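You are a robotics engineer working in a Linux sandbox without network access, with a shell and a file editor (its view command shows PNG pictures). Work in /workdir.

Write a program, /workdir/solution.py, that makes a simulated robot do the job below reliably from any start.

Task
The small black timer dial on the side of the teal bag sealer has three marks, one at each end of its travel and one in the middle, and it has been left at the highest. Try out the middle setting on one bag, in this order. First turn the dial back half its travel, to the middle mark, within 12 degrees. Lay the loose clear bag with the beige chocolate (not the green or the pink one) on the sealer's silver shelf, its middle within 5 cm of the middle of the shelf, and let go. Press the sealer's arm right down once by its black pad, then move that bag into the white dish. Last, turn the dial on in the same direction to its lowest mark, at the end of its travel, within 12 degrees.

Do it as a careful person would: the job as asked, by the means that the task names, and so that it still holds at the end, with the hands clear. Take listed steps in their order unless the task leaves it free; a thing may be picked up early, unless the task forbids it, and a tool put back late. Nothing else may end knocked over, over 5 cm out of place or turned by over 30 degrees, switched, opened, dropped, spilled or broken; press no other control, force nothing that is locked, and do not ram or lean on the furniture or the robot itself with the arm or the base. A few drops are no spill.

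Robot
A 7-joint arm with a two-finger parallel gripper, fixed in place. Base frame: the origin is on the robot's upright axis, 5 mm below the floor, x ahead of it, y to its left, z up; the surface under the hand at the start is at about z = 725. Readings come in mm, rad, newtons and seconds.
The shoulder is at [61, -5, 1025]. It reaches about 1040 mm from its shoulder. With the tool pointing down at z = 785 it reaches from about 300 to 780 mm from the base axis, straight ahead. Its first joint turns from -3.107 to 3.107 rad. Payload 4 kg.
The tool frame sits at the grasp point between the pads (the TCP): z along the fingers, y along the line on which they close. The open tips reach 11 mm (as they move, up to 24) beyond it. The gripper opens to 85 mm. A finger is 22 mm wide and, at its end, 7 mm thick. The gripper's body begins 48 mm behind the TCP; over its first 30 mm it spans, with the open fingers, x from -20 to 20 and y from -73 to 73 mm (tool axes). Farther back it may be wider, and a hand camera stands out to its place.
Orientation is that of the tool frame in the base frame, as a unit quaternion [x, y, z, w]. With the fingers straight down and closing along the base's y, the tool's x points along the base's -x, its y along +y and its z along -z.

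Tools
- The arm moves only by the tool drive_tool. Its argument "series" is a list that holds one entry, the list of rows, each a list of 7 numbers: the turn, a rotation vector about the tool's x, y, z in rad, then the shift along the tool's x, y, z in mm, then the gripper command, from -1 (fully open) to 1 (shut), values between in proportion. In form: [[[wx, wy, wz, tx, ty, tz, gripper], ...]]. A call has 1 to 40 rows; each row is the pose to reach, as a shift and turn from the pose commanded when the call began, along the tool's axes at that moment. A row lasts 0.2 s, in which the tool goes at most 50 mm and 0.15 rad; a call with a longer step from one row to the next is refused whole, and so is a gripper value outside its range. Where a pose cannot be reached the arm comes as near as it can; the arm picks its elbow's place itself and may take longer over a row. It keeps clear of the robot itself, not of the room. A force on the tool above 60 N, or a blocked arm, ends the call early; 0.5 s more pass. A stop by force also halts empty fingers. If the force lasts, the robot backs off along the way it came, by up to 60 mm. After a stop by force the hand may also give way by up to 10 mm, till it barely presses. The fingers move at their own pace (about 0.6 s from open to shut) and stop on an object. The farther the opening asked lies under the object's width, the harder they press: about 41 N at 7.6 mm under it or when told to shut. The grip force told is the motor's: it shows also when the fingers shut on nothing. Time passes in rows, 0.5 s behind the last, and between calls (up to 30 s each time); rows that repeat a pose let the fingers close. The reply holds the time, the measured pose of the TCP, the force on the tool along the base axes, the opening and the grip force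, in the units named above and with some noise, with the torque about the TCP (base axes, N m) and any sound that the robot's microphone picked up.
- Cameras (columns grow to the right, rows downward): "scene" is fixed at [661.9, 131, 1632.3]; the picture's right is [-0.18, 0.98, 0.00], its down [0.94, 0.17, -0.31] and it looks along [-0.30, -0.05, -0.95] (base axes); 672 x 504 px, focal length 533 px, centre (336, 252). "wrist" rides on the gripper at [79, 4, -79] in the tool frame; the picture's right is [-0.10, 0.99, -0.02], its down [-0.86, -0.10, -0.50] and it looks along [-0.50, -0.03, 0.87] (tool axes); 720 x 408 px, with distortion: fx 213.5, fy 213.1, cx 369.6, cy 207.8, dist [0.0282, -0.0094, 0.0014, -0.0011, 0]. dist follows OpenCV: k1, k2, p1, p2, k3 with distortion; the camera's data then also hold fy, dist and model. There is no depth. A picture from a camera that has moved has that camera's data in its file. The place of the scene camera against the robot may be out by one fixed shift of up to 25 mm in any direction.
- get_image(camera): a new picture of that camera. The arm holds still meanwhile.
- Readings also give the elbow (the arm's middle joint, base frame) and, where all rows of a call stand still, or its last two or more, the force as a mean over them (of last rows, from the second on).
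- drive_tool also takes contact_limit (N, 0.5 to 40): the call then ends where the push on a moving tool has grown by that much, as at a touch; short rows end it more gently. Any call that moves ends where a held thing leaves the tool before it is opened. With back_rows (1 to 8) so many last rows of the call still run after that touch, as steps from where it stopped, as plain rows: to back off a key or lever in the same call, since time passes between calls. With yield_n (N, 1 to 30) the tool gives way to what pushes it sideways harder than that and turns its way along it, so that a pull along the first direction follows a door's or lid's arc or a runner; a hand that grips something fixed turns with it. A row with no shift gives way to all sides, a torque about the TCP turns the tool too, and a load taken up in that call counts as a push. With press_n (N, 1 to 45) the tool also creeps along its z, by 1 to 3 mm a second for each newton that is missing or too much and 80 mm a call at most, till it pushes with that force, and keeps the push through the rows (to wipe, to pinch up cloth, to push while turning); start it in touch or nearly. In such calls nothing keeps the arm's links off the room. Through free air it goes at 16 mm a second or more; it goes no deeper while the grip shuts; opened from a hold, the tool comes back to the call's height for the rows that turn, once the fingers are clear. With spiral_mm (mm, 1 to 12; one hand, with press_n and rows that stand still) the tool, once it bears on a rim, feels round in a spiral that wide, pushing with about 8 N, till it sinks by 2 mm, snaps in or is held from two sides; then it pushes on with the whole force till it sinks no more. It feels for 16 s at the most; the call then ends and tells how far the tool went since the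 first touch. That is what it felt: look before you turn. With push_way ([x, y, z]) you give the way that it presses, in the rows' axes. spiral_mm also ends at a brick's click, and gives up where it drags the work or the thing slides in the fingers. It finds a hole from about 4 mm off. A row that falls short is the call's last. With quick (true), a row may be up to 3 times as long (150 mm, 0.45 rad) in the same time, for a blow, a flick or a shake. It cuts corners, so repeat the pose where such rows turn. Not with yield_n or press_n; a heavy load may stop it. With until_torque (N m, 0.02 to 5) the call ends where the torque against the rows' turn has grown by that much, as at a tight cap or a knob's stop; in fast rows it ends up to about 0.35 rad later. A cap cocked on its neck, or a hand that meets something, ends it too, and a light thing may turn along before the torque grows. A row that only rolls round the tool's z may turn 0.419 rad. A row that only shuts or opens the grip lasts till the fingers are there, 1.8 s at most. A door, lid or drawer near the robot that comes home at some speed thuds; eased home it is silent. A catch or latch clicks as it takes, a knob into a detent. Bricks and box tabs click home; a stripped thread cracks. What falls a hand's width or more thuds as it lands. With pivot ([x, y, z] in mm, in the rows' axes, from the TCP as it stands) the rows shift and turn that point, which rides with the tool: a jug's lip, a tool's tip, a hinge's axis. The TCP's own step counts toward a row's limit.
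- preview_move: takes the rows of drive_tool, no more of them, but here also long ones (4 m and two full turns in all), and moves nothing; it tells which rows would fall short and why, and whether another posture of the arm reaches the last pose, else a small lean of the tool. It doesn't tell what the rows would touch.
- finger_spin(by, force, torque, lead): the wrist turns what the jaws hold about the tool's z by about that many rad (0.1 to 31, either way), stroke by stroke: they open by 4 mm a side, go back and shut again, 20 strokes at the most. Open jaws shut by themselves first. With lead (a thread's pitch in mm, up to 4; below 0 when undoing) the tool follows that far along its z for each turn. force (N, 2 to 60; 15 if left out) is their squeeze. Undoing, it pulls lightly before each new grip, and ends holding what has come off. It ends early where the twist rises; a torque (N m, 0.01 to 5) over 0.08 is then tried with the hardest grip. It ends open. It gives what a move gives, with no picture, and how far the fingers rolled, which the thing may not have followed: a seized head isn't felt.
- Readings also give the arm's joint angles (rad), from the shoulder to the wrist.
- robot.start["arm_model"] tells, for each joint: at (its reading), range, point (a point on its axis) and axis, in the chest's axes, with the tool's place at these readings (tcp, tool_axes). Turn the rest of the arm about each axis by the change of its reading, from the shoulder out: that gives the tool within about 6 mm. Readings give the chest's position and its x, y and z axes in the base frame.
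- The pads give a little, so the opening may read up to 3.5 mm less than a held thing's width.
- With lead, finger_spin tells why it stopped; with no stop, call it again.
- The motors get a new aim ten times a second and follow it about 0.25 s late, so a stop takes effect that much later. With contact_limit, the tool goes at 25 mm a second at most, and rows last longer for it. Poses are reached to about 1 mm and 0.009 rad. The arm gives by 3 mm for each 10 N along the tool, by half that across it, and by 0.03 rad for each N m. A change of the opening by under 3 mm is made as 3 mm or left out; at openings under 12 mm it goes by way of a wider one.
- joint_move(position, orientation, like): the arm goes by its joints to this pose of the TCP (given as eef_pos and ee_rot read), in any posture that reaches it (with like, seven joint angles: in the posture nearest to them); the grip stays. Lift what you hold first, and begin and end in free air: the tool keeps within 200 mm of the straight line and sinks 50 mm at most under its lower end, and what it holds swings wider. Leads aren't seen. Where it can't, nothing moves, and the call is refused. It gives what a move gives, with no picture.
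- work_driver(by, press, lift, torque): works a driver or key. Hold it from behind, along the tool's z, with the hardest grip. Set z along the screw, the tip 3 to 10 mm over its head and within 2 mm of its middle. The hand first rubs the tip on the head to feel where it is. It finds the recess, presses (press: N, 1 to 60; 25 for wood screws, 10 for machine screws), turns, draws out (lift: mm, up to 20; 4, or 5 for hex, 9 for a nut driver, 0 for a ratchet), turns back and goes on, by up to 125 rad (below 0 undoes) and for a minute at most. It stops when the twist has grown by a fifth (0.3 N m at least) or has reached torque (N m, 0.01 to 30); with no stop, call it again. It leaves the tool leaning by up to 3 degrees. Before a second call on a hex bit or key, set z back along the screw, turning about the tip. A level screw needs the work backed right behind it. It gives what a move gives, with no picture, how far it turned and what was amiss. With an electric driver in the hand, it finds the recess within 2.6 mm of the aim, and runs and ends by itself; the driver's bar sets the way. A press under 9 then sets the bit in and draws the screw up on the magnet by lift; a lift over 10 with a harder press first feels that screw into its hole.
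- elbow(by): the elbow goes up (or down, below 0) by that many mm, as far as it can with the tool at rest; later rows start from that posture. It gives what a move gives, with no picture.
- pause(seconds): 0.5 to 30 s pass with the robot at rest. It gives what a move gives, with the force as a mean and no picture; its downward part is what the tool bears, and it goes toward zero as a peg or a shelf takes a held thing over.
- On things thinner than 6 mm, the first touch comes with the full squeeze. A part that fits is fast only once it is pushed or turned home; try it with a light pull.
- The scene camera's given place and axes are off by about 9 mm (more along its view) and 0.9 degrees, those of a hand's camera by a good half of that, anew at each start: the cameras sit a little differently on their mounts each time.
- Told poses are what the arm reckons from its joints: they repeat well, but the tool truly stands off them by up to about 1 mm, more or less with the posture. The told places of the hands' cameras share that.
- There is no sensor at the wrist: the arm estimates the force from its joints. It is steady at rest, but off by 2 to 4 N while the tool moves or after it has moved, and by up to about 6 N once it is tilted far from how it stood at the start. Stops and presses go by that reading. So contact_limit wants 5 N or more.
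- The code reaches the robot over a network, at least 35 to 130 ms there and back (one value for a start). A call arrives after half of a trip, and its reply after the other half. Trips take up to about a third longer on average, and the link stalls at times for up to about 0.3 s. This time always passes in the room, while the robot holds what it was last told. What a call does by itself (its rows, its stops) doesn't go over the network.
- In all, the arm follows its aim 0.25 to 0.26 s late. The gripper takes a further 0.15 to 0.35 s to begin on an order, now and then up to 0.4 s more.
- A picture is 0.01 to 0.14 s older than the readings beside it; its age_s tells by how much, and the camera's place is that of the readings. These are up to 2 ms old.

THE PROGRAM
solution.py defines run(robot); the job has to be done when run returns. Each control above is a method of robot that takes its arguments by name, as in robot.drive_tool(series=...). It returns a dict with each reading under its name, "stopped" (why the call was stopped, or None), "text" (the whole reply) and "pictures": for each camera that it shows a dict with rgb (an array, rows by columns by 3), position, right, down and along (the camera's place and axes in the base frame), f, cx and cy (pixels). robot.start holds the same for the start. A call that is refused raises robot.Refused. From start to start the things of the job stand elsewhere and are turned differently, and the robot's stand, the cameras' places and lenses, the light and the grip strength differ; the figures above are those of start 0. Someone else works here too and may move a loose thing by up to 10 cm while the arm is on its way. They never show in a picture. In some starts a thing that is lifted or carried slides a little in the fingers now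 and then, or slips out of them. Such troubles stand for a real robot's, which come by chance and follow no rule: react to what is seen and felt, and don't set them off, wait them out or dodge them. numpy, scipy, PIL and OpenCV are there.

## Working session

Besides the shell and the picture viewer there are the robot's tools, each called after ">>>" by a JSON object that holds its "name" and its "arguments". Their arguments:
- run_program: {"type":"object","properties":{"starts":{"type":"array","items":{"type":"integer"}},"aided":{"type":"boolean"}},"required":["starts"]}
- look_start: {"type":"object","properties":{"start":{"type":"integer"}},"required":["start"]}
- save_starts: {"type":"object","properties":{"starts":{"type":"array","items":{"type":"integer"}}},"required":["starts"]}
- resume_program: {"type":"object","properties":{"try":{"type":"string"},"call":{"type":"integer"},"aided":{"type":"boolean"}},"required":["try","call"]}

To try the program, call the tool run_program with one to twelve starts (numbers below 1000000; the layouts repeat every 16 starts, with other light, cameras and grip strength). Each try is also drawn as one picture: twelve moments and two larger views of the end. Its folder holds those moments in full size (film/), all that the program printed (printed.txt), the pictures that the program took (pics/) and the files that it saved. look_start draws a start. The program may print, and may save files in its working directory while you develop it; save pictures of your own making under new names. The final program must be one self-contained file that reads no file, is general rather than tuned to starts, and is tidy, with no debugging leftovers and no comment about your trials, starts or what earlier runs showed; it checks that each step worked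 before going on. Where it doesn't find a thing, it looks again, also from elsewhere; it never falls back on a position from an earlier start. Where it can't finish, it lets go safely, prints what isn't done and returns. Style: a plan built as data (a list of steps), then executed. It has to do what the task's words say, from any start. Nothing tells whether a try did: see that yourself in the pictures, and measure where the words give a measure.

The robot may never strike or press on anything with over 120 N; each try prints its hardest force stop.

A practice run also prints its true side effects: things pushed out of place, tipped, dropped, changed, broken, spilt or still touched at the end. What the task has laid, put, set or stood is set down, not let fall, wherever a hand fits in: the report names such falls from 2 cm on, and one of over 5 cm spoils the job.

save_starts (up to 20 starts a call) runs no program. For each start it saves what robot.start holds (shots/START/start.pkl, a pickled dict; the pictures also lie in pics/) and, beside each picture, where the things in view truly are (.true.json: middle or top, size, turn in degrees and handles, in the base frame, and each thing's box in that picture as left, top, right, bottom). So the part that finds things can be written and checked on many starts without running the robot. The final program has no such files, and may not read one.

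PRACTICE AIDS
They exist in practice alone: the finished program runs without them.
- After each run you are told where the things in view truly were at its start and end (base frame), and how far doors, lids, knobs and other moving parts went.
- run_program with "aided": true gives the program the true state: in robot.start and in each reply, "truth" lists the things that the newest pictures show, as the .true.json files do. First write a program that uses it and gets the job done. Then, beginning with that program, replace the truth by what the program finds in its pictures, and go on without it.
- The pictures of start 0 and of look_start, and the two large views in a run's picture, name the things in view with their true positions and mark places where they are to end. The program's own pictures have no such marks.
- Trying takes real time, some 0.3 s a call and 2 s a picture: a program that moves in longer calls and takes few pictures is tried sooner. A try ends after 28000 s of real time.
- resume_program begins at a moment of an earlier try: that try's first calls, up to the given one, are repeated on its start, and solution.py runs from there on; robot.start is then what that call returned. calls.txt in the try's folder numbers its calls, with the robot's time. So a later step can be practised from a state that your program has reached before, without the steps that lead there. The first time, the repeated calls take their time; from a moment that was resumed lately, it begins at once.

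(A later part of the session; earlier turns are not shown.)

>>> {"name": "run_program", "arguments": {"starts": [16,19,22,25,26,28,30,31,39,37], "aided": true}}

```text
start 16: the program ran to its end; ended at 225 s after 151 calls; force stops 0; side effects: none; picture: runs/011_start16/film.png
truly, at the start (base frame, mm): sealer timer dial middle [674.0, 149.0, 756.0], turned to 50.0 degrees (shut -50.0, open 50.0); filled almond bag middle [431.0, 302.0, 733.0], turned -65.0 degrees; sealer shelf top [659.0, 55.0, 784.0], turned -97.0 degrees; sealer arm middle [704.0, 49.0, 857.0], turned to -20.0 degrees (shut -20.0, open 0.0); white dish top [378.0, 140.0, 733.0], turned 179.0 degrees; cash box lid middle [402.0, -137.0, 815.0], turned to -0.0 degrees (shut 0.0, open 110.0); cash box key middle [342.0, -116.0, 815.0], turned to 0.0 degrees (shut 90.0, open 0.0); cash box middle [404.0, -138.0, 764.0], turned -112.0 degrees; white serving dish middle [378.0, 140.0, 740.0], turned 179.0 degrees; pen middle [621.0, -226.0, 734.0], turned 1.0 degrees
truly, at the end (base frame, mm): sealer timer dial middle [674.0, 149.0, 756.0], turned to -48.9 degrees (shut -50.0, open 50.0); filled almond bag middle [379.0, 139.0, 737.0], turned 179.0 degrees; sealer shelf top [659.0, 55.0, 784.0], turned -97.0 degrees; sealer arm middle [704.0, 49.0, 857.0], turned to -20.0 degrees (shut -20.0, open 0.0); white dish top [378.0, 140.0, 733.0], turned 179.0 degrees; print key middle [611.0, 331.0, 771.0], slid to -0.0 (shut 0.0, open 3.0); clear key middle [641.0, 314.0, 771.0], slid to -0.0 (shut 0.0, open 3.0); pouch key middle [645.0, 349.0, 771.0], slid to -0.0 (shut 0.0, open 3.0); filled matcha bag middle [414.0, 389.0, 733.0], turned -48.0 degrees; tin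 key middle [649.0, 384.0, 771.0], slid to -0.0 (shut 0.0, open 3.0); cake key middle [673.0, 310.0, 771.0], slid to -0.0 (shut 0.0, open 3.0); stick key middle [677.0, 345.0, 771.0], slid to -0.0 (shut 0.0, open 3.0); white serving dish middle [378.0, 140.0, 740.0], turned 179.0 degrees; till middle [704.0, 382.0, 773.0], turned -97.0 degrees; till paper cover middle [777.0, 429.0, 801.0], turned to -0.0 degrees (shut 0.0, open 105.0); kitchen scale tare button middle [602.0, 565.0, 748.0], slid to -0.0 (shut 0.0, open 2.0)
truly, parts that move: sealer timer dial turns from -50 (shut) to 50 (open) degrees: 50 at the start, -48.9 to 50 on the way, -48.9 at the end; sealer arm turns from -20 (shut) to 0 (open) degrees: -20 at the start, -20 to -0.5 on the way, -20 at the end; cash box lid turns from 0 (shut) to 110 (open) degrees: -0 at the start, -0 to -0 on the way, -0 at the end; cash box key turns from 90 (shut) to 0 (open) degrees: 0 at the start, 0 to 0 on the way, 0 at the end; print key slides from 0 (shut) to 3 (open) mm: -0 at the start, -0 to -0 on the way, -0 at the end; clear key slides from 0 (shut) to 3 (open) mm: -0 at the start, -0 to -0 on the way, -0 at the end; pouch key slides from 0 (shut) to 3 (open) mm: -0 at the start, -0 to -0 on the way, -0 at the end; cake key slides from 0 (shut) to 3 (open) mm: -0 at the start, -0 to -0 on the way, -0 at the end
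While trying to lay the bag on the shelf: the bag is not where it was expected
All steps are done.
t 225.0 cpu 10 Fmax 20

start 19: the program ran to its end; ended at 204 s after 128 calls; force stops 0; side effects: none; picture: runs/011_start19/film.png
truly, at the start (base frame, mm): sealer timer dial middle [621.0, 270.0, 750.0], turned to 50.0 degrees (shut -50.0, open 50.0); filled almond bag middle [313.0, 348.0, 727.0], turned 1.0 degrees; sealer shelf top [626.0, 175.0, 778.0], turned -85.0 degrees; sealer arm middle [671.0, 179.0, 851.0], turned to -20.0 degrees (shut -20.0, open 0.0); white dish top [319.0, 196.0, 727.0], turned -88.0 degrees; cash box lid middle [424.0, -60.0, 809.0], turned to -0.0 degrees (shut 0.0, open 110.0); cash box key middle [360.0, -59.0, 809.0], turned to 0.0 degrees (shut 90.0, open 0.0); cash box middle [426.0, -60.0, 758.0], turned -93.0 degrees
truly, at the end (base frame, mm): sealer timer dial middle [621.0, 270.0, 750.0], turned to -47.0 degrees (shut -50.0, open 50.0); filled almond bag middle [321.0, 194.0, 731.0], turned -88.0 degrees; sealer shelf top [626.0, 175.0, 778.0], turned -85.0 degrees; sealer arm middle [672.0, 179.0, 851.0], turned to -20.0 degrees (shut -20.0, open 0.0); white dish top [319.0, 196.0, 727.0], turned -88.0 degrees; print key middle [521.0, 434.0, 765.0], slid to -0.0 (shut 0.0, open 3.0); clear key middle [554.0, 424.0, 765.0], slid to -0.0 (shut 0.0, open 3.0); cake key middle [586.0, 427.0, 765.0], slid to -0.0 (shut 0.0, open 3.0); pouch key middle [551.0, 459.0, 765.0], slid to -0.0 (shut 0.0, open 3.0); stick key middle [583.0, 462.0, 765.0], slid to -0.0 (shut 0.0, open 3.0); tin key middle [548.0, 494.0, 765.0], slid to -0.0 (shut 0.0, open 3.0); bar key middle [580.0, 497.0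, 765.0], slid to -0.0 (shut 0.0, open 3.0); white serving dish middle [319.0, 196.0, 734.0], turned -88.0 degrees; bag sealer middle [628.0, 165.0, 769.0], turned -85.0 degrees; till middle [601.0, 504.0, 767.0], turned -85.0 degrees; filled matcha bag middle [313.0, 461.0, 727.0], turned -85.0 degrees
truly, parts that move: sealer timer dial turns from -50 (shut) to 50 (open) degrees: 50 at the start, -47 to 50 on the way, -47 at the end; sealer arm turns from -20 (shut) to 0 (open) degrees: -20 at the start, -20 to -0.5 on the way, -20 at the end; cash box lid turns from 0 (shut) to 110 (open) degrees: -0 at the start, -0 to -0 on the way, -0 at the end; cash box key turns from 90 (shut) to 0 (open) degrees: 0 at the start, 0 to 0 on the way, 0 at the end; print key slides from 0 (shut) to 3 (open) mm: -0 at the start, -0 to -0 on the way, -0 at the end; clear key slides from 0 (shut) to 3 (open) mm: -0 at the start, -0 to -0 on the way, -0 at the end; cake key slides from 0 (shut) to 3 (open) mm: -0 at the start, -0 to -0 on the way, -0 at the end; pouch key slides from 0 (shut) to 3 (open) mm: -0 at the start, -0 to -0 on the way, -0 at the end
All steps are done.
t 203.7 cpu 7 Fmax 26

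start 22: the program ran to its end; ended at 177 s after 127 calls; force stops 0; side effects: none; picture: runs/011_start22/film.png
truly, at the start (base frame, mm): sealer timer dial middle [642.0, 162.0, 746.0], turned to 50.0 degrees (shut -50.0, open 50.0); filled almond bag middle [358.0, 299.0, 723.0], turned -114.0 degrees; sealer shelf top [630.0, 68.0, 774.0], turned -95.0 degrees; sealer arm middle [676.0, 63.0, 847.0], turned to -20.0 degrees (shut -20.0, open 0.0); white dish top [407.0, 149.0, 723.0], turned -90.0 degrees; white serving dish middle [407.0, 149.0, 730.0], turned -90.0 degrees; print key middle [572.0, 341.0, 761.0], slid to -0.0 (shut 0.0, open 3.0); clear key middle [603.0, 326.0, 761.0], slid to -0.0 (shut 0.0, open 3.0); cash box lid middle [377.0, -135.0, 805.0], turned to -0.0 degrees (shut 0.0, open 110.0); cake key middle [635.0, 323.0, 761.0], slid to -0.0 (shut 0.0, open 3.0); pouch key middle [606.0, 361.0, 761.0], slid to -0.0 (shut 0.0, open 3.0); cash box key middle [313.0, -134.0, 805.0], turned to 0.0 degrees (shut 90.0, open 0.0); bag sealer middle [630.0, 58.0, 765.0], turned -95.0 degrees; stick key middle [638.0, 358.0, 761.0], slid to -0.0 (shut 0.0, open 3.0); tin key middle [609.0, 395.0, 761.0], slid to -0.0 (shut 0.0, open 3.0); filled matcha bag middle [391.0, 397.0, 723.0], turned -131.0 degrees
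truly, at the end (base frame, mm): sealer timer dial middle [642.0, 162.0, 746.0], turned to -47.2 degrees (shut -50.0, open 50.0); filled almond bag middle [409.0, 148.0, 727.0], turned -90.0 degrees; sealer shelf top [630.0, 68.0, 774.0], turned -95.0 degrees; sealer arm middle [676.0, 63.0, 847.0], turned to -20.0 degrees (shut -20.0, open 0.0); white dish top [407.0, 149.0, 723.0], turned -90.0 degrees; print key middle [572.0, 341.0, 761.0], slid to -0.0 (shut 0.0, open 3.0); clear key middle [603.0, 326.0, 761.0], slid to -0.0 (shut 0.0, open 3.0); pouch key middle [606.0, 361.0, 761.0], slid to -0.0 (shut 0.0, open 3.0); cake key middle [635.0, 323.0, 761.0], slid to -0.0 (shut 0.0, open 3.0); tin key middle [609.0, 395.0, 761.0], slid to -0.0 (shut 0.0, open 3.0); stick key middle [638.0, 358.0, 761.0], slid to -0.0 (shut 0.0, open 3.0); bar key middle [641.0, 393.0, 761.0], slid to -0.0 (shut 0.0, open 3.0); filled matcha bag middle [391.0, 397.0, 723.0], turned -131.0 degrees; white serving dish middle [407.0, 149.0, 730.0], turned -90.0 degrees; till middle [663.0, 396.0, 763.0], turned -95.0 degrees; till paper cover middle [735.0, 445.0, 791.0], turned to -0.0 degrees (shut 0.0, open 105.0)
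truly, parts that move: sealer timer dial turns from -50 (shut) to 50 (open) degrees: 50 at the start, -47.2 to 50 on the way, -47.2 at the end; sealer arm turns from -20 (shut) to 0 (open) degrees: -20 at the start, -20 to -0.5 on the way, -20 at the end; print key slides from 0 (shut) to 3 (open) mm: -0 at the start, -0 to -0 on the way, -0 at the end; clear key slides from 0 (shut) to 3 (open) mm: -0 at the start, -0 to -0 on the way, -0 at the end; cash box lid turns from 0 (shut) to 110 (open) degrees: -0 at the start, -0 to -0 on the way, -0 at the end; cake key slides from 0 (shut) to 3 (open) mm: -0 at the start, -0 to -0 on the way, -0 at the end; pouch key slides from 0 (shut) to 3 (open) mm: -0 at the start, -0 to -0 on the way, -0 at the end; cash box key turns from 90 (shut) to 0 (open) degrees: 0 at the start, 0 to 0 on the way, 0 at the end
All steps are done.
t 177.0 cpu 7 Fmax 26

start 25: the program ran to its end; ended at 187 s after 128 calls; force stops 0; side effects: none; picture: runs/011_start25/film.png
truly, at the start (base frame, mm): sealer timer dial middle [641.0, 360.0, 747.0], turned to 50.0 degrees (shut -50.0, open 50.0); filled almond bag middle [303.0, 378.0, 724.0], turned 106.0 degrees; sealer shelf top [647.0, 265.0, 775.0], turned -84.0 degrees; sealer arm middle [693.0, 269.0, 848.0], turned to -20.0 degrees (shut -20.0, open 0.0); white dish top [412.0, 240.0, 724.0], turned -69.0 degrees; cash box lid middle [424.0, -8.0, 806.0], turned to -0.0 degrees (shut 0.0, open 110.0); cash box key middle [366.0, -33.0, 806.0], turned to 0.0 degrees (shut 90.0, open 0.0); cash box middle [426.0, -7.0, 755.0], turned -69.0 degrees; white serving dish middle [412.0, 240.0, 731.0], turned -69.0 degrees; bag sealer middle [649.0, 255.0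, 766.0], turned -84.0 degrees; pen middle [623.0, -23.0, 725.0], turned -12.0 degrees
truly, at the end (base frame, mm): sealer timer dial middle [641.0, 360.0, 747.0], turned to -49.7 degrees (shut -50.0, open 50.0); filled almond bag middle [415.0, 239.0, 728.0], turned -69.0 degrees; sealer shelf top [647.0, 265.0, 775.0], turned -84.0 degrees; sealer arm middle [693.0, 269.0, 848.0], turned to -20.0 degrees (shut -20.0, open 0.0); white dish top [412.0, 240.0, 724.0], turned -69.0 degrees; white serving dish middle [412.0, 240.0, 731.0], turned -69.0 degrees; print key middle [539.0, 523.0, 762.0], slid to -0.0 (shut 0.0, open 3.0); clear key middle [572.0, 513.0, 762.0], slid to -0.0 (shut 0.0, open 3.0); bag sealer middle [649.0, 255.0, 766.0], turned -84.0 degrees; cake key middle [604.0, 517.0, 762.0], slid to -0.0 (shut 0.0, open 3.0); pouch key middle [569.0, 548.0, 762.0], slid to -0.0 (shut 0.0, open 3.0); stick key middle [600.0, 552.0, 762.0], slid to -0.0 (shut 0.0, open 3.0); cash box lid middle [424.0, -8.0, 806.0], turned to -0.0 degrees (shut 0.0, open 110.0); tin key middle [565.0, 583.0, 762.0], slid to -0.0 (shut 0.0, open 3.0); bar key middle [597.0, 586.0, 762.0], slid to -0.0 (shut 0.0, open 3.0); filled matcha bag middle [332.0, 535.0, 724.0], turned -52.0 degrees
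truly, parts that move: sealer timer dial turns from -50 (shut) to 50 (open) degrees: 50 at the start, -49.7 to 50 on the way, -49.7 at the end; sealer arm turns from -20 (shut) to 0 (open) degrees: -20 at the start, -20 to -0.5 on the way, -20 at the end; cash box lid turns from 0 (shut) to 110 (open) degrees: -0 at the start, -0 to -0 on the way, -0 at the end; cash box key turns from 90 (shut) to 0 (open) degrees: 0 at the start, 0 to 0 on the way, 0 at the end; print key slides from 0 (shut) to 3 (open) mm: -0 at the start, -0 to -0 on the way, -0 at the end; clear key slides from 0 (shut) to 3 (open) mm: -0 at the start, -0 to -0 on the way, -0 at the end; pouch key slides from 0 (shut) to 3 (open) mm: -0 at the start, -0 to -0 on the way, -0 at the end; cake key slides from 0 (shut) to 3 (open) mm: -0 at the start, -0 to -0 on the way, -0 at the end
All steps are done.
t 187.3 cpu 7 Fmax 27

start 26: the program ran to its end; ended at 174 s after 126 calls; force stops 0; side effects: none; picture: runs/011_start26/film.png
truly, at the start (base frame, mm): sealer timer dial middle [620.0, 333.0, 741.0], turned to 50.0 degrees (shut -50.0, open 50.0); filled almond bag middle [256.0, 393.0, 719.0], turned -103.0 degrees; sealer shelf top [628.0, 238.0, 769.0], turned -83.0 degrees; sealer arm middle [673.0, 243.0, 843.0], turned to -20.0 degrees (shut -20.0, open 0.0); white dish top [402.0, 224.0, 718.0], turned -161.0 degrees; white serving dish middle [402.0, 224.0, 725.0], turned -161.0 degrees; print key middle [516.0, 495.0, 757.0], slid to -0.0 (shut 0.0, open 3.0); clear key middle [549.0, 486.0, 757.0], slid to -0.0 (shut 0.0, open 3.0); filled matcha bag middle [309.0, 511.0, 719.0], turned -140.0 degrees
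truly, at the end (base frame, mm): sealer timer dial middle [620.0, 333.0, 741.0], turned to -48.8 degrees (shut -50.0, open 50.0); filled almond bag middle [399.0, 221.0, 723.0], turned -161.0 degrees; sealer shelf top [628.0, 238.0, 769.0], turned -83.0 degrees; sealer arm middle [673.0, 243.0, 843.0], turned to -20.0 degrees (shut -20.0, open 0.0); white dish top [402.0, 224.0, 718.0], turned -161.0 degrees; white serving dish middle [402.0, 224.0, 725.0], turned -161.0 degrees; print key middle [516.0, 495.0, 757.0], slid to -0.0 (shut 0.0, open 3.0); clear key middle [549.0, 486.0, 757.0], slid to -0.0 (shut 0.0, open 3.0); cake key middle [581.0, 490.0, 757.0], slid to -0.0 (shut 0.0, open 3.0); bag sealer middle [630.0, 228.0, 760.0], turned -83.0 degrees; pouch key middle [545.0, 520.0, 757.0], slid to -0.0 (shut 0.0, open 3.0); stick key middle [577.0, 524.0, 757.0], slid to -0.0 (shut 0.0, open 3.0); tin key middle [541.0, 555.0, 757.0], slid to -0.0 (shut 0.0, open 3.0); bar key middle [573.0, 559.0, 757.0], slid to -0.0 (shut 0.0, open 3.0); cash box lid middle [435.0, -25.0, 801.0], turned to -0.0 degrees (shut 0.0, open 110.0); till middle [594.0, 567.0, 758.0], turned -83.0 degrees
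truly, parts that move: sealer timer dial turns from -50 (shut) to 50 (open) degrees: 50 at the start, -48.8 to 50 on the way, -48.8 at the end; sealer arm turns from -20 (shut) to 0 (open) degrees: -20 at the start, -20 to -0.5 on the way, -20 at the end; print key slides from 0 (shut) to 3 (open) mm: -0 at the start, -0 to -0 on the way, -0 at the end; clear key slides from 0 (shut) to 3 (open) mm: -0 at the start, -0 to -0 on the way, -0 at the end; cash box lid turns from 0 (shut) to 110 (open) degrees: -0 at the start, -0 to -0 on the way, -0 at the end; cash box key turns from 90 (shut) to 0 (open) degrees: 0 at the start, 0 to 0 on the way, 0 at the end; pouch key slides from 0 (shut) to 3 (open) mm: -0 at the start, -0 to -0 on the way, -0 at the end; cake key slides from 0 (shut) to 3 (open) mm: -0 at the start, -0 to -0 on the way, -0 at the end
All steps are done.
t 174.2 cpu 7 Fmax 17

start 28: the program ran to its end; ended at 208 s after 151 calls; force stops 0; side effects: none; picture: runs/011_start28/film.png
truly, at the start (base frame, mm): sealer timer dial middle [698.0, 220.0, 745.0], turned to 50.0 degrees (shut -50.0, open 50.0); filled almond bag middle [365.0, 335.0, 723.0], turned -115.0 degrees; sealer shelf top [696.0, 125.0, 773.0], turned -89.0 degrees; sealer arm middle [742.0, 125.0, 847.0], turned to -20.0 degrees (shut -20.0, open 0.0); white dish top [433.0, 166.0, 722.0], turned -77.0 degrees; cash box lid middle [432.0, -111.0, 805.0], turned to -0.0 degrees (shut 0.0, open 110.0); cash box key middle [370.0, -99.0, 804.0], turned to 0.0 degrees (shut 90.0, open 0.0); white serving dish middle [433.0, 166.0, 729.0], turned -77.0 degrees; cash box middle [434.0, -112.0, 753.0], turned -104.0 degrees
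truly, at the end (base frame, mm): sealer timer dial middle [698.0, 220.0, 745.0], turned to -46.0 degrees (shut -50.0, open 50.0); filled almond bag middle [435.0, 169.0, 727.0], turned -77.0 degrees; sealer shelf top [696.0, 125.0, 773.0], turned -89.0 degrees; sealer arm middle [742.0, 126.0, 847.0], turned to -20.0 degrees (shut -20.0, open 0.0); white dish top [433.0, 165.0, 722.0], turned -76.0 degrees; print key middle [612.0, 392.0, 761.0], slid to -0.0 (shut 0.0, open 3.0); clear key middle [644.0, 380.0, 761.0], slid to -0.0 (shut 0.0, open 3.0); pouch key middle [643.0, 415.0, 761.0], slid to -0.0 (shut 0.0, open 3.0); white serving dish middle [433.0, 165.0, 729.0], turned -76.0 degrees; filled matcha bag middle [408.0, 425.0, 723.0], turned -104.0 degrees; cake key middle [676.0, 380.0, 761.0], slid to -0.0 (shut 0.0, open 3.0); tin key middle [643.0, 450.0, 761.0], slid to -0.0 (shut 0.0, open 3.0); stick key middle [675.0, 415.0, 761.0], slid to -0.0 (shut 0.0, open 3.0); bar key middle [675.0, 450.0, 761.0], slid to -0.0 (shut 0.0, open 3.0); till middle [697.0, 455.0, 762.0], turned -89.0 degrees; till paper cover middle [763.0, 512.0, 791.0], turned to -0.0 degrees (shut 0.0, open 105.0)
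truly, parts that move: sealer timer dial turns from -50 (shut) to 50 (open) degrees: 50 at the start, -46 to 50 on the way, -46 at the end; sealer arm turns from -20 (shut) to 0 (open) degrees: -20 at the start, -20 to -0.5 on the way, -20 at the end; cash box lid turns from 0 (shut) to 110 (open) degrees: -0 at the start, -0 to -0 on the way, -0 at the end; cash box key turns from 90 (shut) to 0 (open) degrees: 0 at the start, 0 to 0 on the way, 0 at the end; print key slides from 0 (shut) to 3 (open) mm: -0 at the start, -0 to -0 on the way, -0 at the end; clear key slides from 0 (shut) to 3 (open) mm: -0 at the start, -0 to -0 on the way, -0 at the end; pouch key slides from 0 (shut) to 3 (open) mm: -0 at the start, -0 to -0 on the way, -0 at the end; tin key slides from 0 (shut) to 3 (open) mm: -0 at the start, -0 to -0 on the way, -0 at the end
While trying to lay the bag on the shelf: the held thing left the tool; the commanded pose is now the measured one
All steps are done.
t 207.8 cpu 10 Fmax 30

start 30: the program ran to its end; ended at 208 s after 145 calls; force stops 0; side effects: none; picture: runs/011_start30/film.png
truly, at the start (base frame, mm): sealer timer dial middle [616.0, 250.0, 742.0], turned to 50.0 degrees (shut -50.0, open 50.0); filled almond bag middle [333.0, 372.0, 719.0], turned -96.0 degrees; sealer shelf top [617.0, 155.0, 770.0], turned -87.0 degrees; sealer arm middle [663.0, 156.0, 843.0], turned to -20.0 degrees (shut -20.0, open 0.0); white dish top [400.0, 188.0, 719.0], turned -164.0 degrees; cash box key middle [349.0, -102.0, 801.0], turned to 0.0 degrees (shut 90.0, open 0.0); cash box lid middle [412.0, -105.0, 801.0], turned to -0.0 degrees (shut 0.0, open 110.0)
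truly, at the end (base frame, mm): sealer timer dial middle [616.0, 250.0, 742.0], turned to -46.1 degrees (shut -50.0, open 50.0); filled almond bag middle [400.0, 188.0, 723.0], turned -164.0 degrees; sealer shelf top [617.0, 155.0, 770.0], turned -87.0 degrees; sealer arm middle [663.0, 156.0, 843.0], turned to -20.0 degrees (shut -20.0, open 0.0); white dish top [400.0, 188.0, 719.0], turned -164.0 degrees; print key middle [524.0, 418.0, 757.0], slid to -0.0 (shut 0.0, open 3.0); clear key middle [556.0, 407.0, 757.0], slid to -0.0 (shut 0.0, open 3.0); cake key middle [588.0, 408.0, 757.0], slid to -0.0 (shut 0.0, open 3.0); pouch key middle [555.0, 442.0, 757.0], slid to -0.0 (shut 0.0, open 3.0); stick key middle [587.0, 443.0, 757.0], slid to -0.0 (shut 0.0, open 3.0); tin key middle [553.0, 477.0, 757.0], slid to -0.0 (shut 0.0, open 3.0); white serving dish middle [400.0, 188.0, 726.0], turned -164.0 degrees; bar key middle [585.0, 478.0, 757.0], slid to -0.0 (shut 0.0, open 3.0); till middle [607.0, 484.0, 759.0], turned -87.0 degrees; bag sealer middle [618.0, 145.0, 761.0], turned -87.0 degrees; filled matcha bag middle [329.0, 456.0, 719.0], turned -82.0 degrees
truly, parts that move: sealer timer dial turns from -50 (shut) to 50 (open) degrees: 50 at the start, -46.1 to 50 on the way, -46.1 at the end; sealer arm turns from -20 (shut) to 0 (open) degrees: -20 at the start, -20 to -0.5 on the way, -20 at the end; cash box key turns from 90 (shut) to 0 (open) degrees: 0 at the start, 0 to 0 on the way, 0 at the end; cash box lid turns from 0 (shut) to 110 (open) degrees: -0 at the start, -0 to -0 on the way, -0 at the end; print key slides from 0 (shut) to 3 (open) mm: -0 at the start, -0 to -0 on the way, -0 at the end; clear key slides from 0 (shut) to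 3 (open) mm: -0 at the start, -0 to -0 on the way, -0 at the end; cake key slides from 0 (shut) to 3 (open) mm: -0 at the start, -0 to -0 on the way, -0 at the end; pouch key slides from 0 (shut) to 3 (open) mm: -0 at the start, -0 to -0 on the way, -0 at the end
While trying to lay the bag on the shelf: the bag is not where it was expected
All steps are done.
t 207.5 cpu 10 Fmax 30

start 31: the program ran to its end; ended at 253 s after 152 calls; force stops 0; side effects: none; picture: runs/011_start31/film.png
truly, at the start (base frame, mm): sealer timer dial middle [683.0, 163.0, 751.0], turned to 50.0 degrees (shut -50.0, open 50.0); filled almond bag middle [416.0, 311.0, 728.0], turned 89.0 degrees; sealer shelf top [672.0, 68.0, 779.0], turned -94.0 degrees; sealer arm middle [718.0, 64.0, 852.0], turned to -20.0 degrees (shut -20.0, open 0.0); white dish top [446.0, 112.0, 728.0], turned -177.0 degrees; cash box key middle [444.0, -77.0, 810.0], turned to 0.0 degrees (shut 90.0, open 0.0); cash box lid middle [474.0, -134.0, 810.0], turned to -0.0 degrees (shut 0.0, open 110.0); cash box middle [475.0, -136.0, 759.0], turned -156.0 degrees
truly, at the end (base frame, mm): sealer timer dial middle [683.0, 163.0, 751.0], turned to -49.1 degrees (shut -50.0, open 50.0); filled almond bag middle [448.0, 109.0, 732.0], turned -177.0 degrees; sealer shelf top [672.0, 68.0, 779.0], turned -94.0 degrees; sealer arm middle [718.0, 64.0, 852.0], turned to -20.0 degrees (shut -20.0, open 0.0); white dish top [446.0, 112.0, 728.0], turned -177.0 degrees; print key middle [611.0, 341.0, 766.0], slid to -0.0 (shut 0.0, open 3.0); clear key middle [642.0, 326.0, 766.0], slid to -0.0 (shut 0.0, open 3.0); pouch key middle [645.0, 361.0, 766.0], slid to -0.0 (shut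 0.0, open 3.0); filled matcha bag middle [412.0, 393.0, 728.0], turned -92.0 degrees; tin key middle [647.0, 396.0, 766.0], slid to -0.0 (shut 0.0, open 3.0); cake key middle [674.0, 324.0, 766.0], slid to -0.0 (shut 0.0, open 3.0); stick key middle [677.0, 359.0, 766.0], slid to -0.0 (shut 0.0, open 3.0); bar key middle [679.0, 394.0, 766.0], slid to -0.0 (shut 0.0, open 3.0); white serving dish middle [446.0, 112.0, 735.0], turned -177.0 degrees; till middle [701.0, 397.0, 768.0], turned -94.0 degrees; till paper cover middle [772.0, 447.0, 797.0], turned to -0.0 degrees (shut 0.0, open 105.0)
truly, parts that move: sealer timer dial turns from -50 (shut) to 50 (open) degrees: 50 at the start, -49.1 to 50 on the way, -49.1 at the end; sealer arm turns from -20 (shut) to 0 (open) degrees: -20 at the start, -20 to -0.5 on the way, -20 at the end; cash box key turns from 90 (shut) to 0 (open) degrees: 0 at the start, 0 to 0 on the way, 0 at the end; cash box lid turns from 0 (shut) to 110 (open) degrees: -0 at the start, -0 to -0 on the way, -0 at the end; print key slides from 0 (shut) to 3 (open) mm: -0 at the start, -0 to -0 on the way, -0 at the end; clear key slides from 0 (shut) to 3 (open) mm: -0 at the start, -0 to -0 on the way, -0 at the end; pouch key slides from 0 (shut) to 3 (open) mm: -0 at the start, -0 to -0 on the way, -0 at the end; cake key slides from 0 (shut) to 3 (open) mm: -0 at the start, -0 to -0 on the way, -0 at the end
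While trying to lay the bag on the shelf: the bag is not where it was expected
All steps are done.
t 252.7 cpu 10 Fmax 28

start 39: the program ran to its end; ended at 213 s after 143 calls; force stops 0; side effects: none; picture: runs/011_start39/film.png
truly, at the start (base frame, mm): sealer timer dial middle [669.0, 260.0, 748.0], turned to 50.0 degrees (shut -50.0, open 50.0); filled almond bag middle [309.0, 361.0, 725.0], turned -124.0 degrees; sealer shelf top [668.0, 165.0, 776.0], turned -88.0 degrees; sealer arm middle [714.0, 166.0, 850.0], turned to -20.0 degrees (shut -20.0, open 0.0); white dish top [439.0, 178.0, 725.0], turned -134.0 degrees; cash box key middle [397.0, -88.0, 807.0], turned to 0.0 degrees (shut 90.0, open 0.0); cash box lid middle [461.0, -92.0, 807.0], turned to -0.0 degrees (shut 0.0, open 110.0); white serving dish middle [439.0, 178.0, 732.0], turned -134.0 degrees; cash box middle [463.0, -92.0, 756.0], turned -96.0 degrees
truly, at the end (base frame, mm): sealer timer dial middle [669.0, 260.0, 748.0], turned to -48.7 degrees (shut -50.0, open 50.0); filled almond bag middle [437.0, 177.0, 729.0], turned -134.0 degrees; sealer shelf top [668.0, 165.0, 776.0], turned -88.0 degrees; sealer arm middle [714.0, 166.0, 850.0], turned to -20.0 degrees (shut -20.0, open 0.0); white dish top [439.0, 178.0, 725.0], turned -134.0 degrees; print key middle [579.0, 430.0, 764.0], slid to -0.0 (shut 0.0, open 3.0); clear key middle [611.0, 418.0, 764.0], slid to -0.0 (shut 0.0, open 3.0); white serving dish middle [439.0, 178.0, 732.0], turned -134.0 degrees; pouch key middle [610.0, 453.0, 764.0], slid to -0.0 (shut 0.0, open 3.0); cake key middle [643.0, 420.0, 764.0], slid to -0.0 (shut 0.0, open 3.0); stick key middle [642.0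, 455.0, 764.0], slid to -0.0 (shut 0.0, open 3.0); tin key middle [609.0, 488.0, 764.0], slid to -0.0 (shut 0.0, open 3.0); filled matcha bag middle [380.0, 472.0, 725.0], turned -74.0 degrees; bar key middle [641.0, 490.0, 764.0], slid to -0.0 (shut 0.0, open 3.0); till middle [663.0, 495.0, 765.0], turned -88.0 degrees; bag sealer middle [670.0, 155.0, 767.0], turned -88.0 degrees
truly, parts that move: sealer timer dial turns from -50 (shut) to 50 (open) degrees: 50 at the start, -48.7 to 50 on the way, -48.7 at the end; sealer arm turns from -20 (shut) to 0 (open) degrees: -20 at the start, -20 to -0.5 on the way, -20 at the end; cash box key turns from 90 (shut) to 0 (open) degrees: 0 at the start, 0 to 0 on the way, 0 at the end; cash box lid turns from 0 (shut) to 110 (open) degrees: -0 at the start, -0 to -0 on the way, -0 at the end; print key slides from 0 (shut) to 3 (open) mm: -0 at the start, -0 to -0 on the way, -0 at the end; clear key slides from 0 (shut) to 3 (open) mm: -0 at the start, -0 to -0 on the way, -0 at the end; pouch key slides from 0 (shut) to 3 (open) mm: -0 at the start, -0 to -0 on the way, -0 at the end; tin key slides from 0 (shut) to 3 (open) mm: -0 at the start, -0 to -0 on the way, -0 at the end
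While trying to lay the bag on the shelf: the bag is not where it was expected
All steps are done.
t 212.4 cpu 10 Fmax 21

start 37: the program ran to its end; ended at 201 s after 127 calls; force stops 0; side effects: none; picture: runs/011_start37/film.png
truly, at the start (base frame, mm): sealer timer dial middle [662.0, 280.0, 747.0], turned to 50.0 degrees (shut -50.0, open 50.0); filled almond bag middle [353.0, 381.0, 724.0], turned 82.0 degrees; sealer shelf top [665.0, 185.0, 775.0], turned -86.0 degrees; sealer arm middle [711.0, 187.0, 848.0], turned to -20.0 degrees (shut -20.0, open 0.0); white dish top [374.0, 187.0, 724.0], turned -173.0 degrees
truly, at the end (base frame, mm): sealer timer dial middle [663.0, 280.0, 747.0], turned to -48.0 degrees (shut -50.0, open 50.0); filled almond bag middle [377.0, 186.0, 728.0], turned -173.0 degrees; sealer shelf top [665.0, 185.0, 775.0], turned -86.0 degrees; sealer arm middle [711.0, 187.0, 848.0], turned to -20.0 degrees (shut -20.0, open 0.0); white dish top [374.0, 187.0, 724.0], turned -173.0 degrees; print key middle [567.0, 447.0, 762.0], slid to -0.0 (shut 0.0, open 3.0); clear key middle [600.0, 436.0, 762.0], slid to -0.0 (shut 0.0, open 3.0); cake key middle [632.0, 438.0, 762.0], slid to -0.0 (shut 0.0, open 3.0); pouch key middle [598.0, 471.0, 762.0], slid to -0.0 (shut 0.0, open 3.0); white serving dish middle [374.0, 187.0, 731.0], turned -173.0 degrees; stick key middle [630.0, 473.0, 762.0], slid to -0.0 (shut 0.0, open 3.0); tin key middle [595.0, 506.0, 762.0], slid to -0.0 (shut 0.0, open 3.0); bar key middle [627.0, 508.0, 762.0], slid to -0.0 (shut 0.0, open 3.0); filled matcha bag middle [364.0, 489.0, 724.0], turned -84.0 degrees; bag sealer middle [666.0, 175.0, 766.0], turned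 -86.0 degrees; till middle [649.0, 514.0, 764.0], turned -86.0 degrees
truly, parts that move: sealer timer dial turns from -50 (shut) to 50 (open) degrees: 50 at the start, -48 to 50 on the way, -48 at the end; sealer arm turns from -20 (shut) to 0 (open) degrees: -20 at the start, -20 to -0.5 on the way, -20 at the end; cash box lid turns from 0 (shut) to 110 (open) degrees: -0 at the start, -0 to -0 on the way, -0 at the end; cash box key turns from 90 (shut) to 0 (open) degrees: 0 at the start, 0 to 0 on the way, 0 at the end; print key slides from 0 (shut) to 3 (open) mm: -0 at the start, -0 to -0 on the way, -0 at the end; clear key slides from 0 (shut) to 3 (open) mm: -0 at the start, -0 to -0 on the way, -0 at the end; pouch key slides from 0 (shut) to 3 (open) mm: -0 at the start, -0 to -0 on the way, -0 at the end; tin key slides from 0 (shut) to 3 (open) mm: -0 at the start, -0 to -0 on the way, -0 at the end
All steps are done.
t 200.4 cpu 7 Fmax 23
```

```bash
cd /workdir; ls; ls dev src; wc -l src/*; cat dev/mk.sh; ls -d runs/* 2>/dev/null | tail -30
```

```text
dev
pics
runs
shots
solution.py
src
start0
dev:
aided.py
armlib.py
ba.json
ba.py
bagrect.py
base.py
cal.pkl
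ev.py
geom.py
hooks.py
lg.sh
m.png
m2.png
mk.sh
mont.py
rect.py
scene0.png
scene1.png
scene2.png
scene3.png
sol_dev.py
sol_final.py
sol_hooked.py
sub.py
summ.py
t1.py
t2.py
t3.py
t4.py
t5.py
t6.py
t7.py
t8.py
t9.py
vis0.py
wrist0.png
wrist1.png
wrist2.png
wrist3.png

src:
10_head.py
20_view.py
30_sealer.py
40_dish.py
50_arm.py
60_job.py
  146 src/10_head.py
  113 src/20_view.py
  195 src/30_sealer.py
  150 src/40_dish.py
  118 src/50_arm.py
  345 src/60_job.py
 1067 total
#!/bin/bash
# dev build keeps #DEV lines; final build drops them
cd /workdir
cat src/*.py > dev/sol_dev.py; printf 'DEBUG={}\ndef note(*a): pass\n' >> dev/sol_dev.py
cat dev/sol_dev.py dev/hooks.py > dev/sol_hooked.py
cat src/*.py | grep -v '#DEV' > dev/sol_final.py
runs/006_start2
runs/007_start2
runs/008_start0
runs/008_start10
runs/008_start12
runs/008_start14
runs/008_start3
runs/008_start5
runs/008_start6
runs/008_start9
runs/009_start4
runs/009_start5
runs/010_start1
runs/010_start11
runs/010_start13
runs/010_start15
runs/010_start2
runs/010_start5
runs/010_start7
runs/010_start8
runs/011_start16
runs/011_start19
runs/011_start22
runs/011_start25
runs/011_start26
runs/011_start28
runs/011_start30
runs/011_start31
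runs/011_start37
runs/011_start39
```

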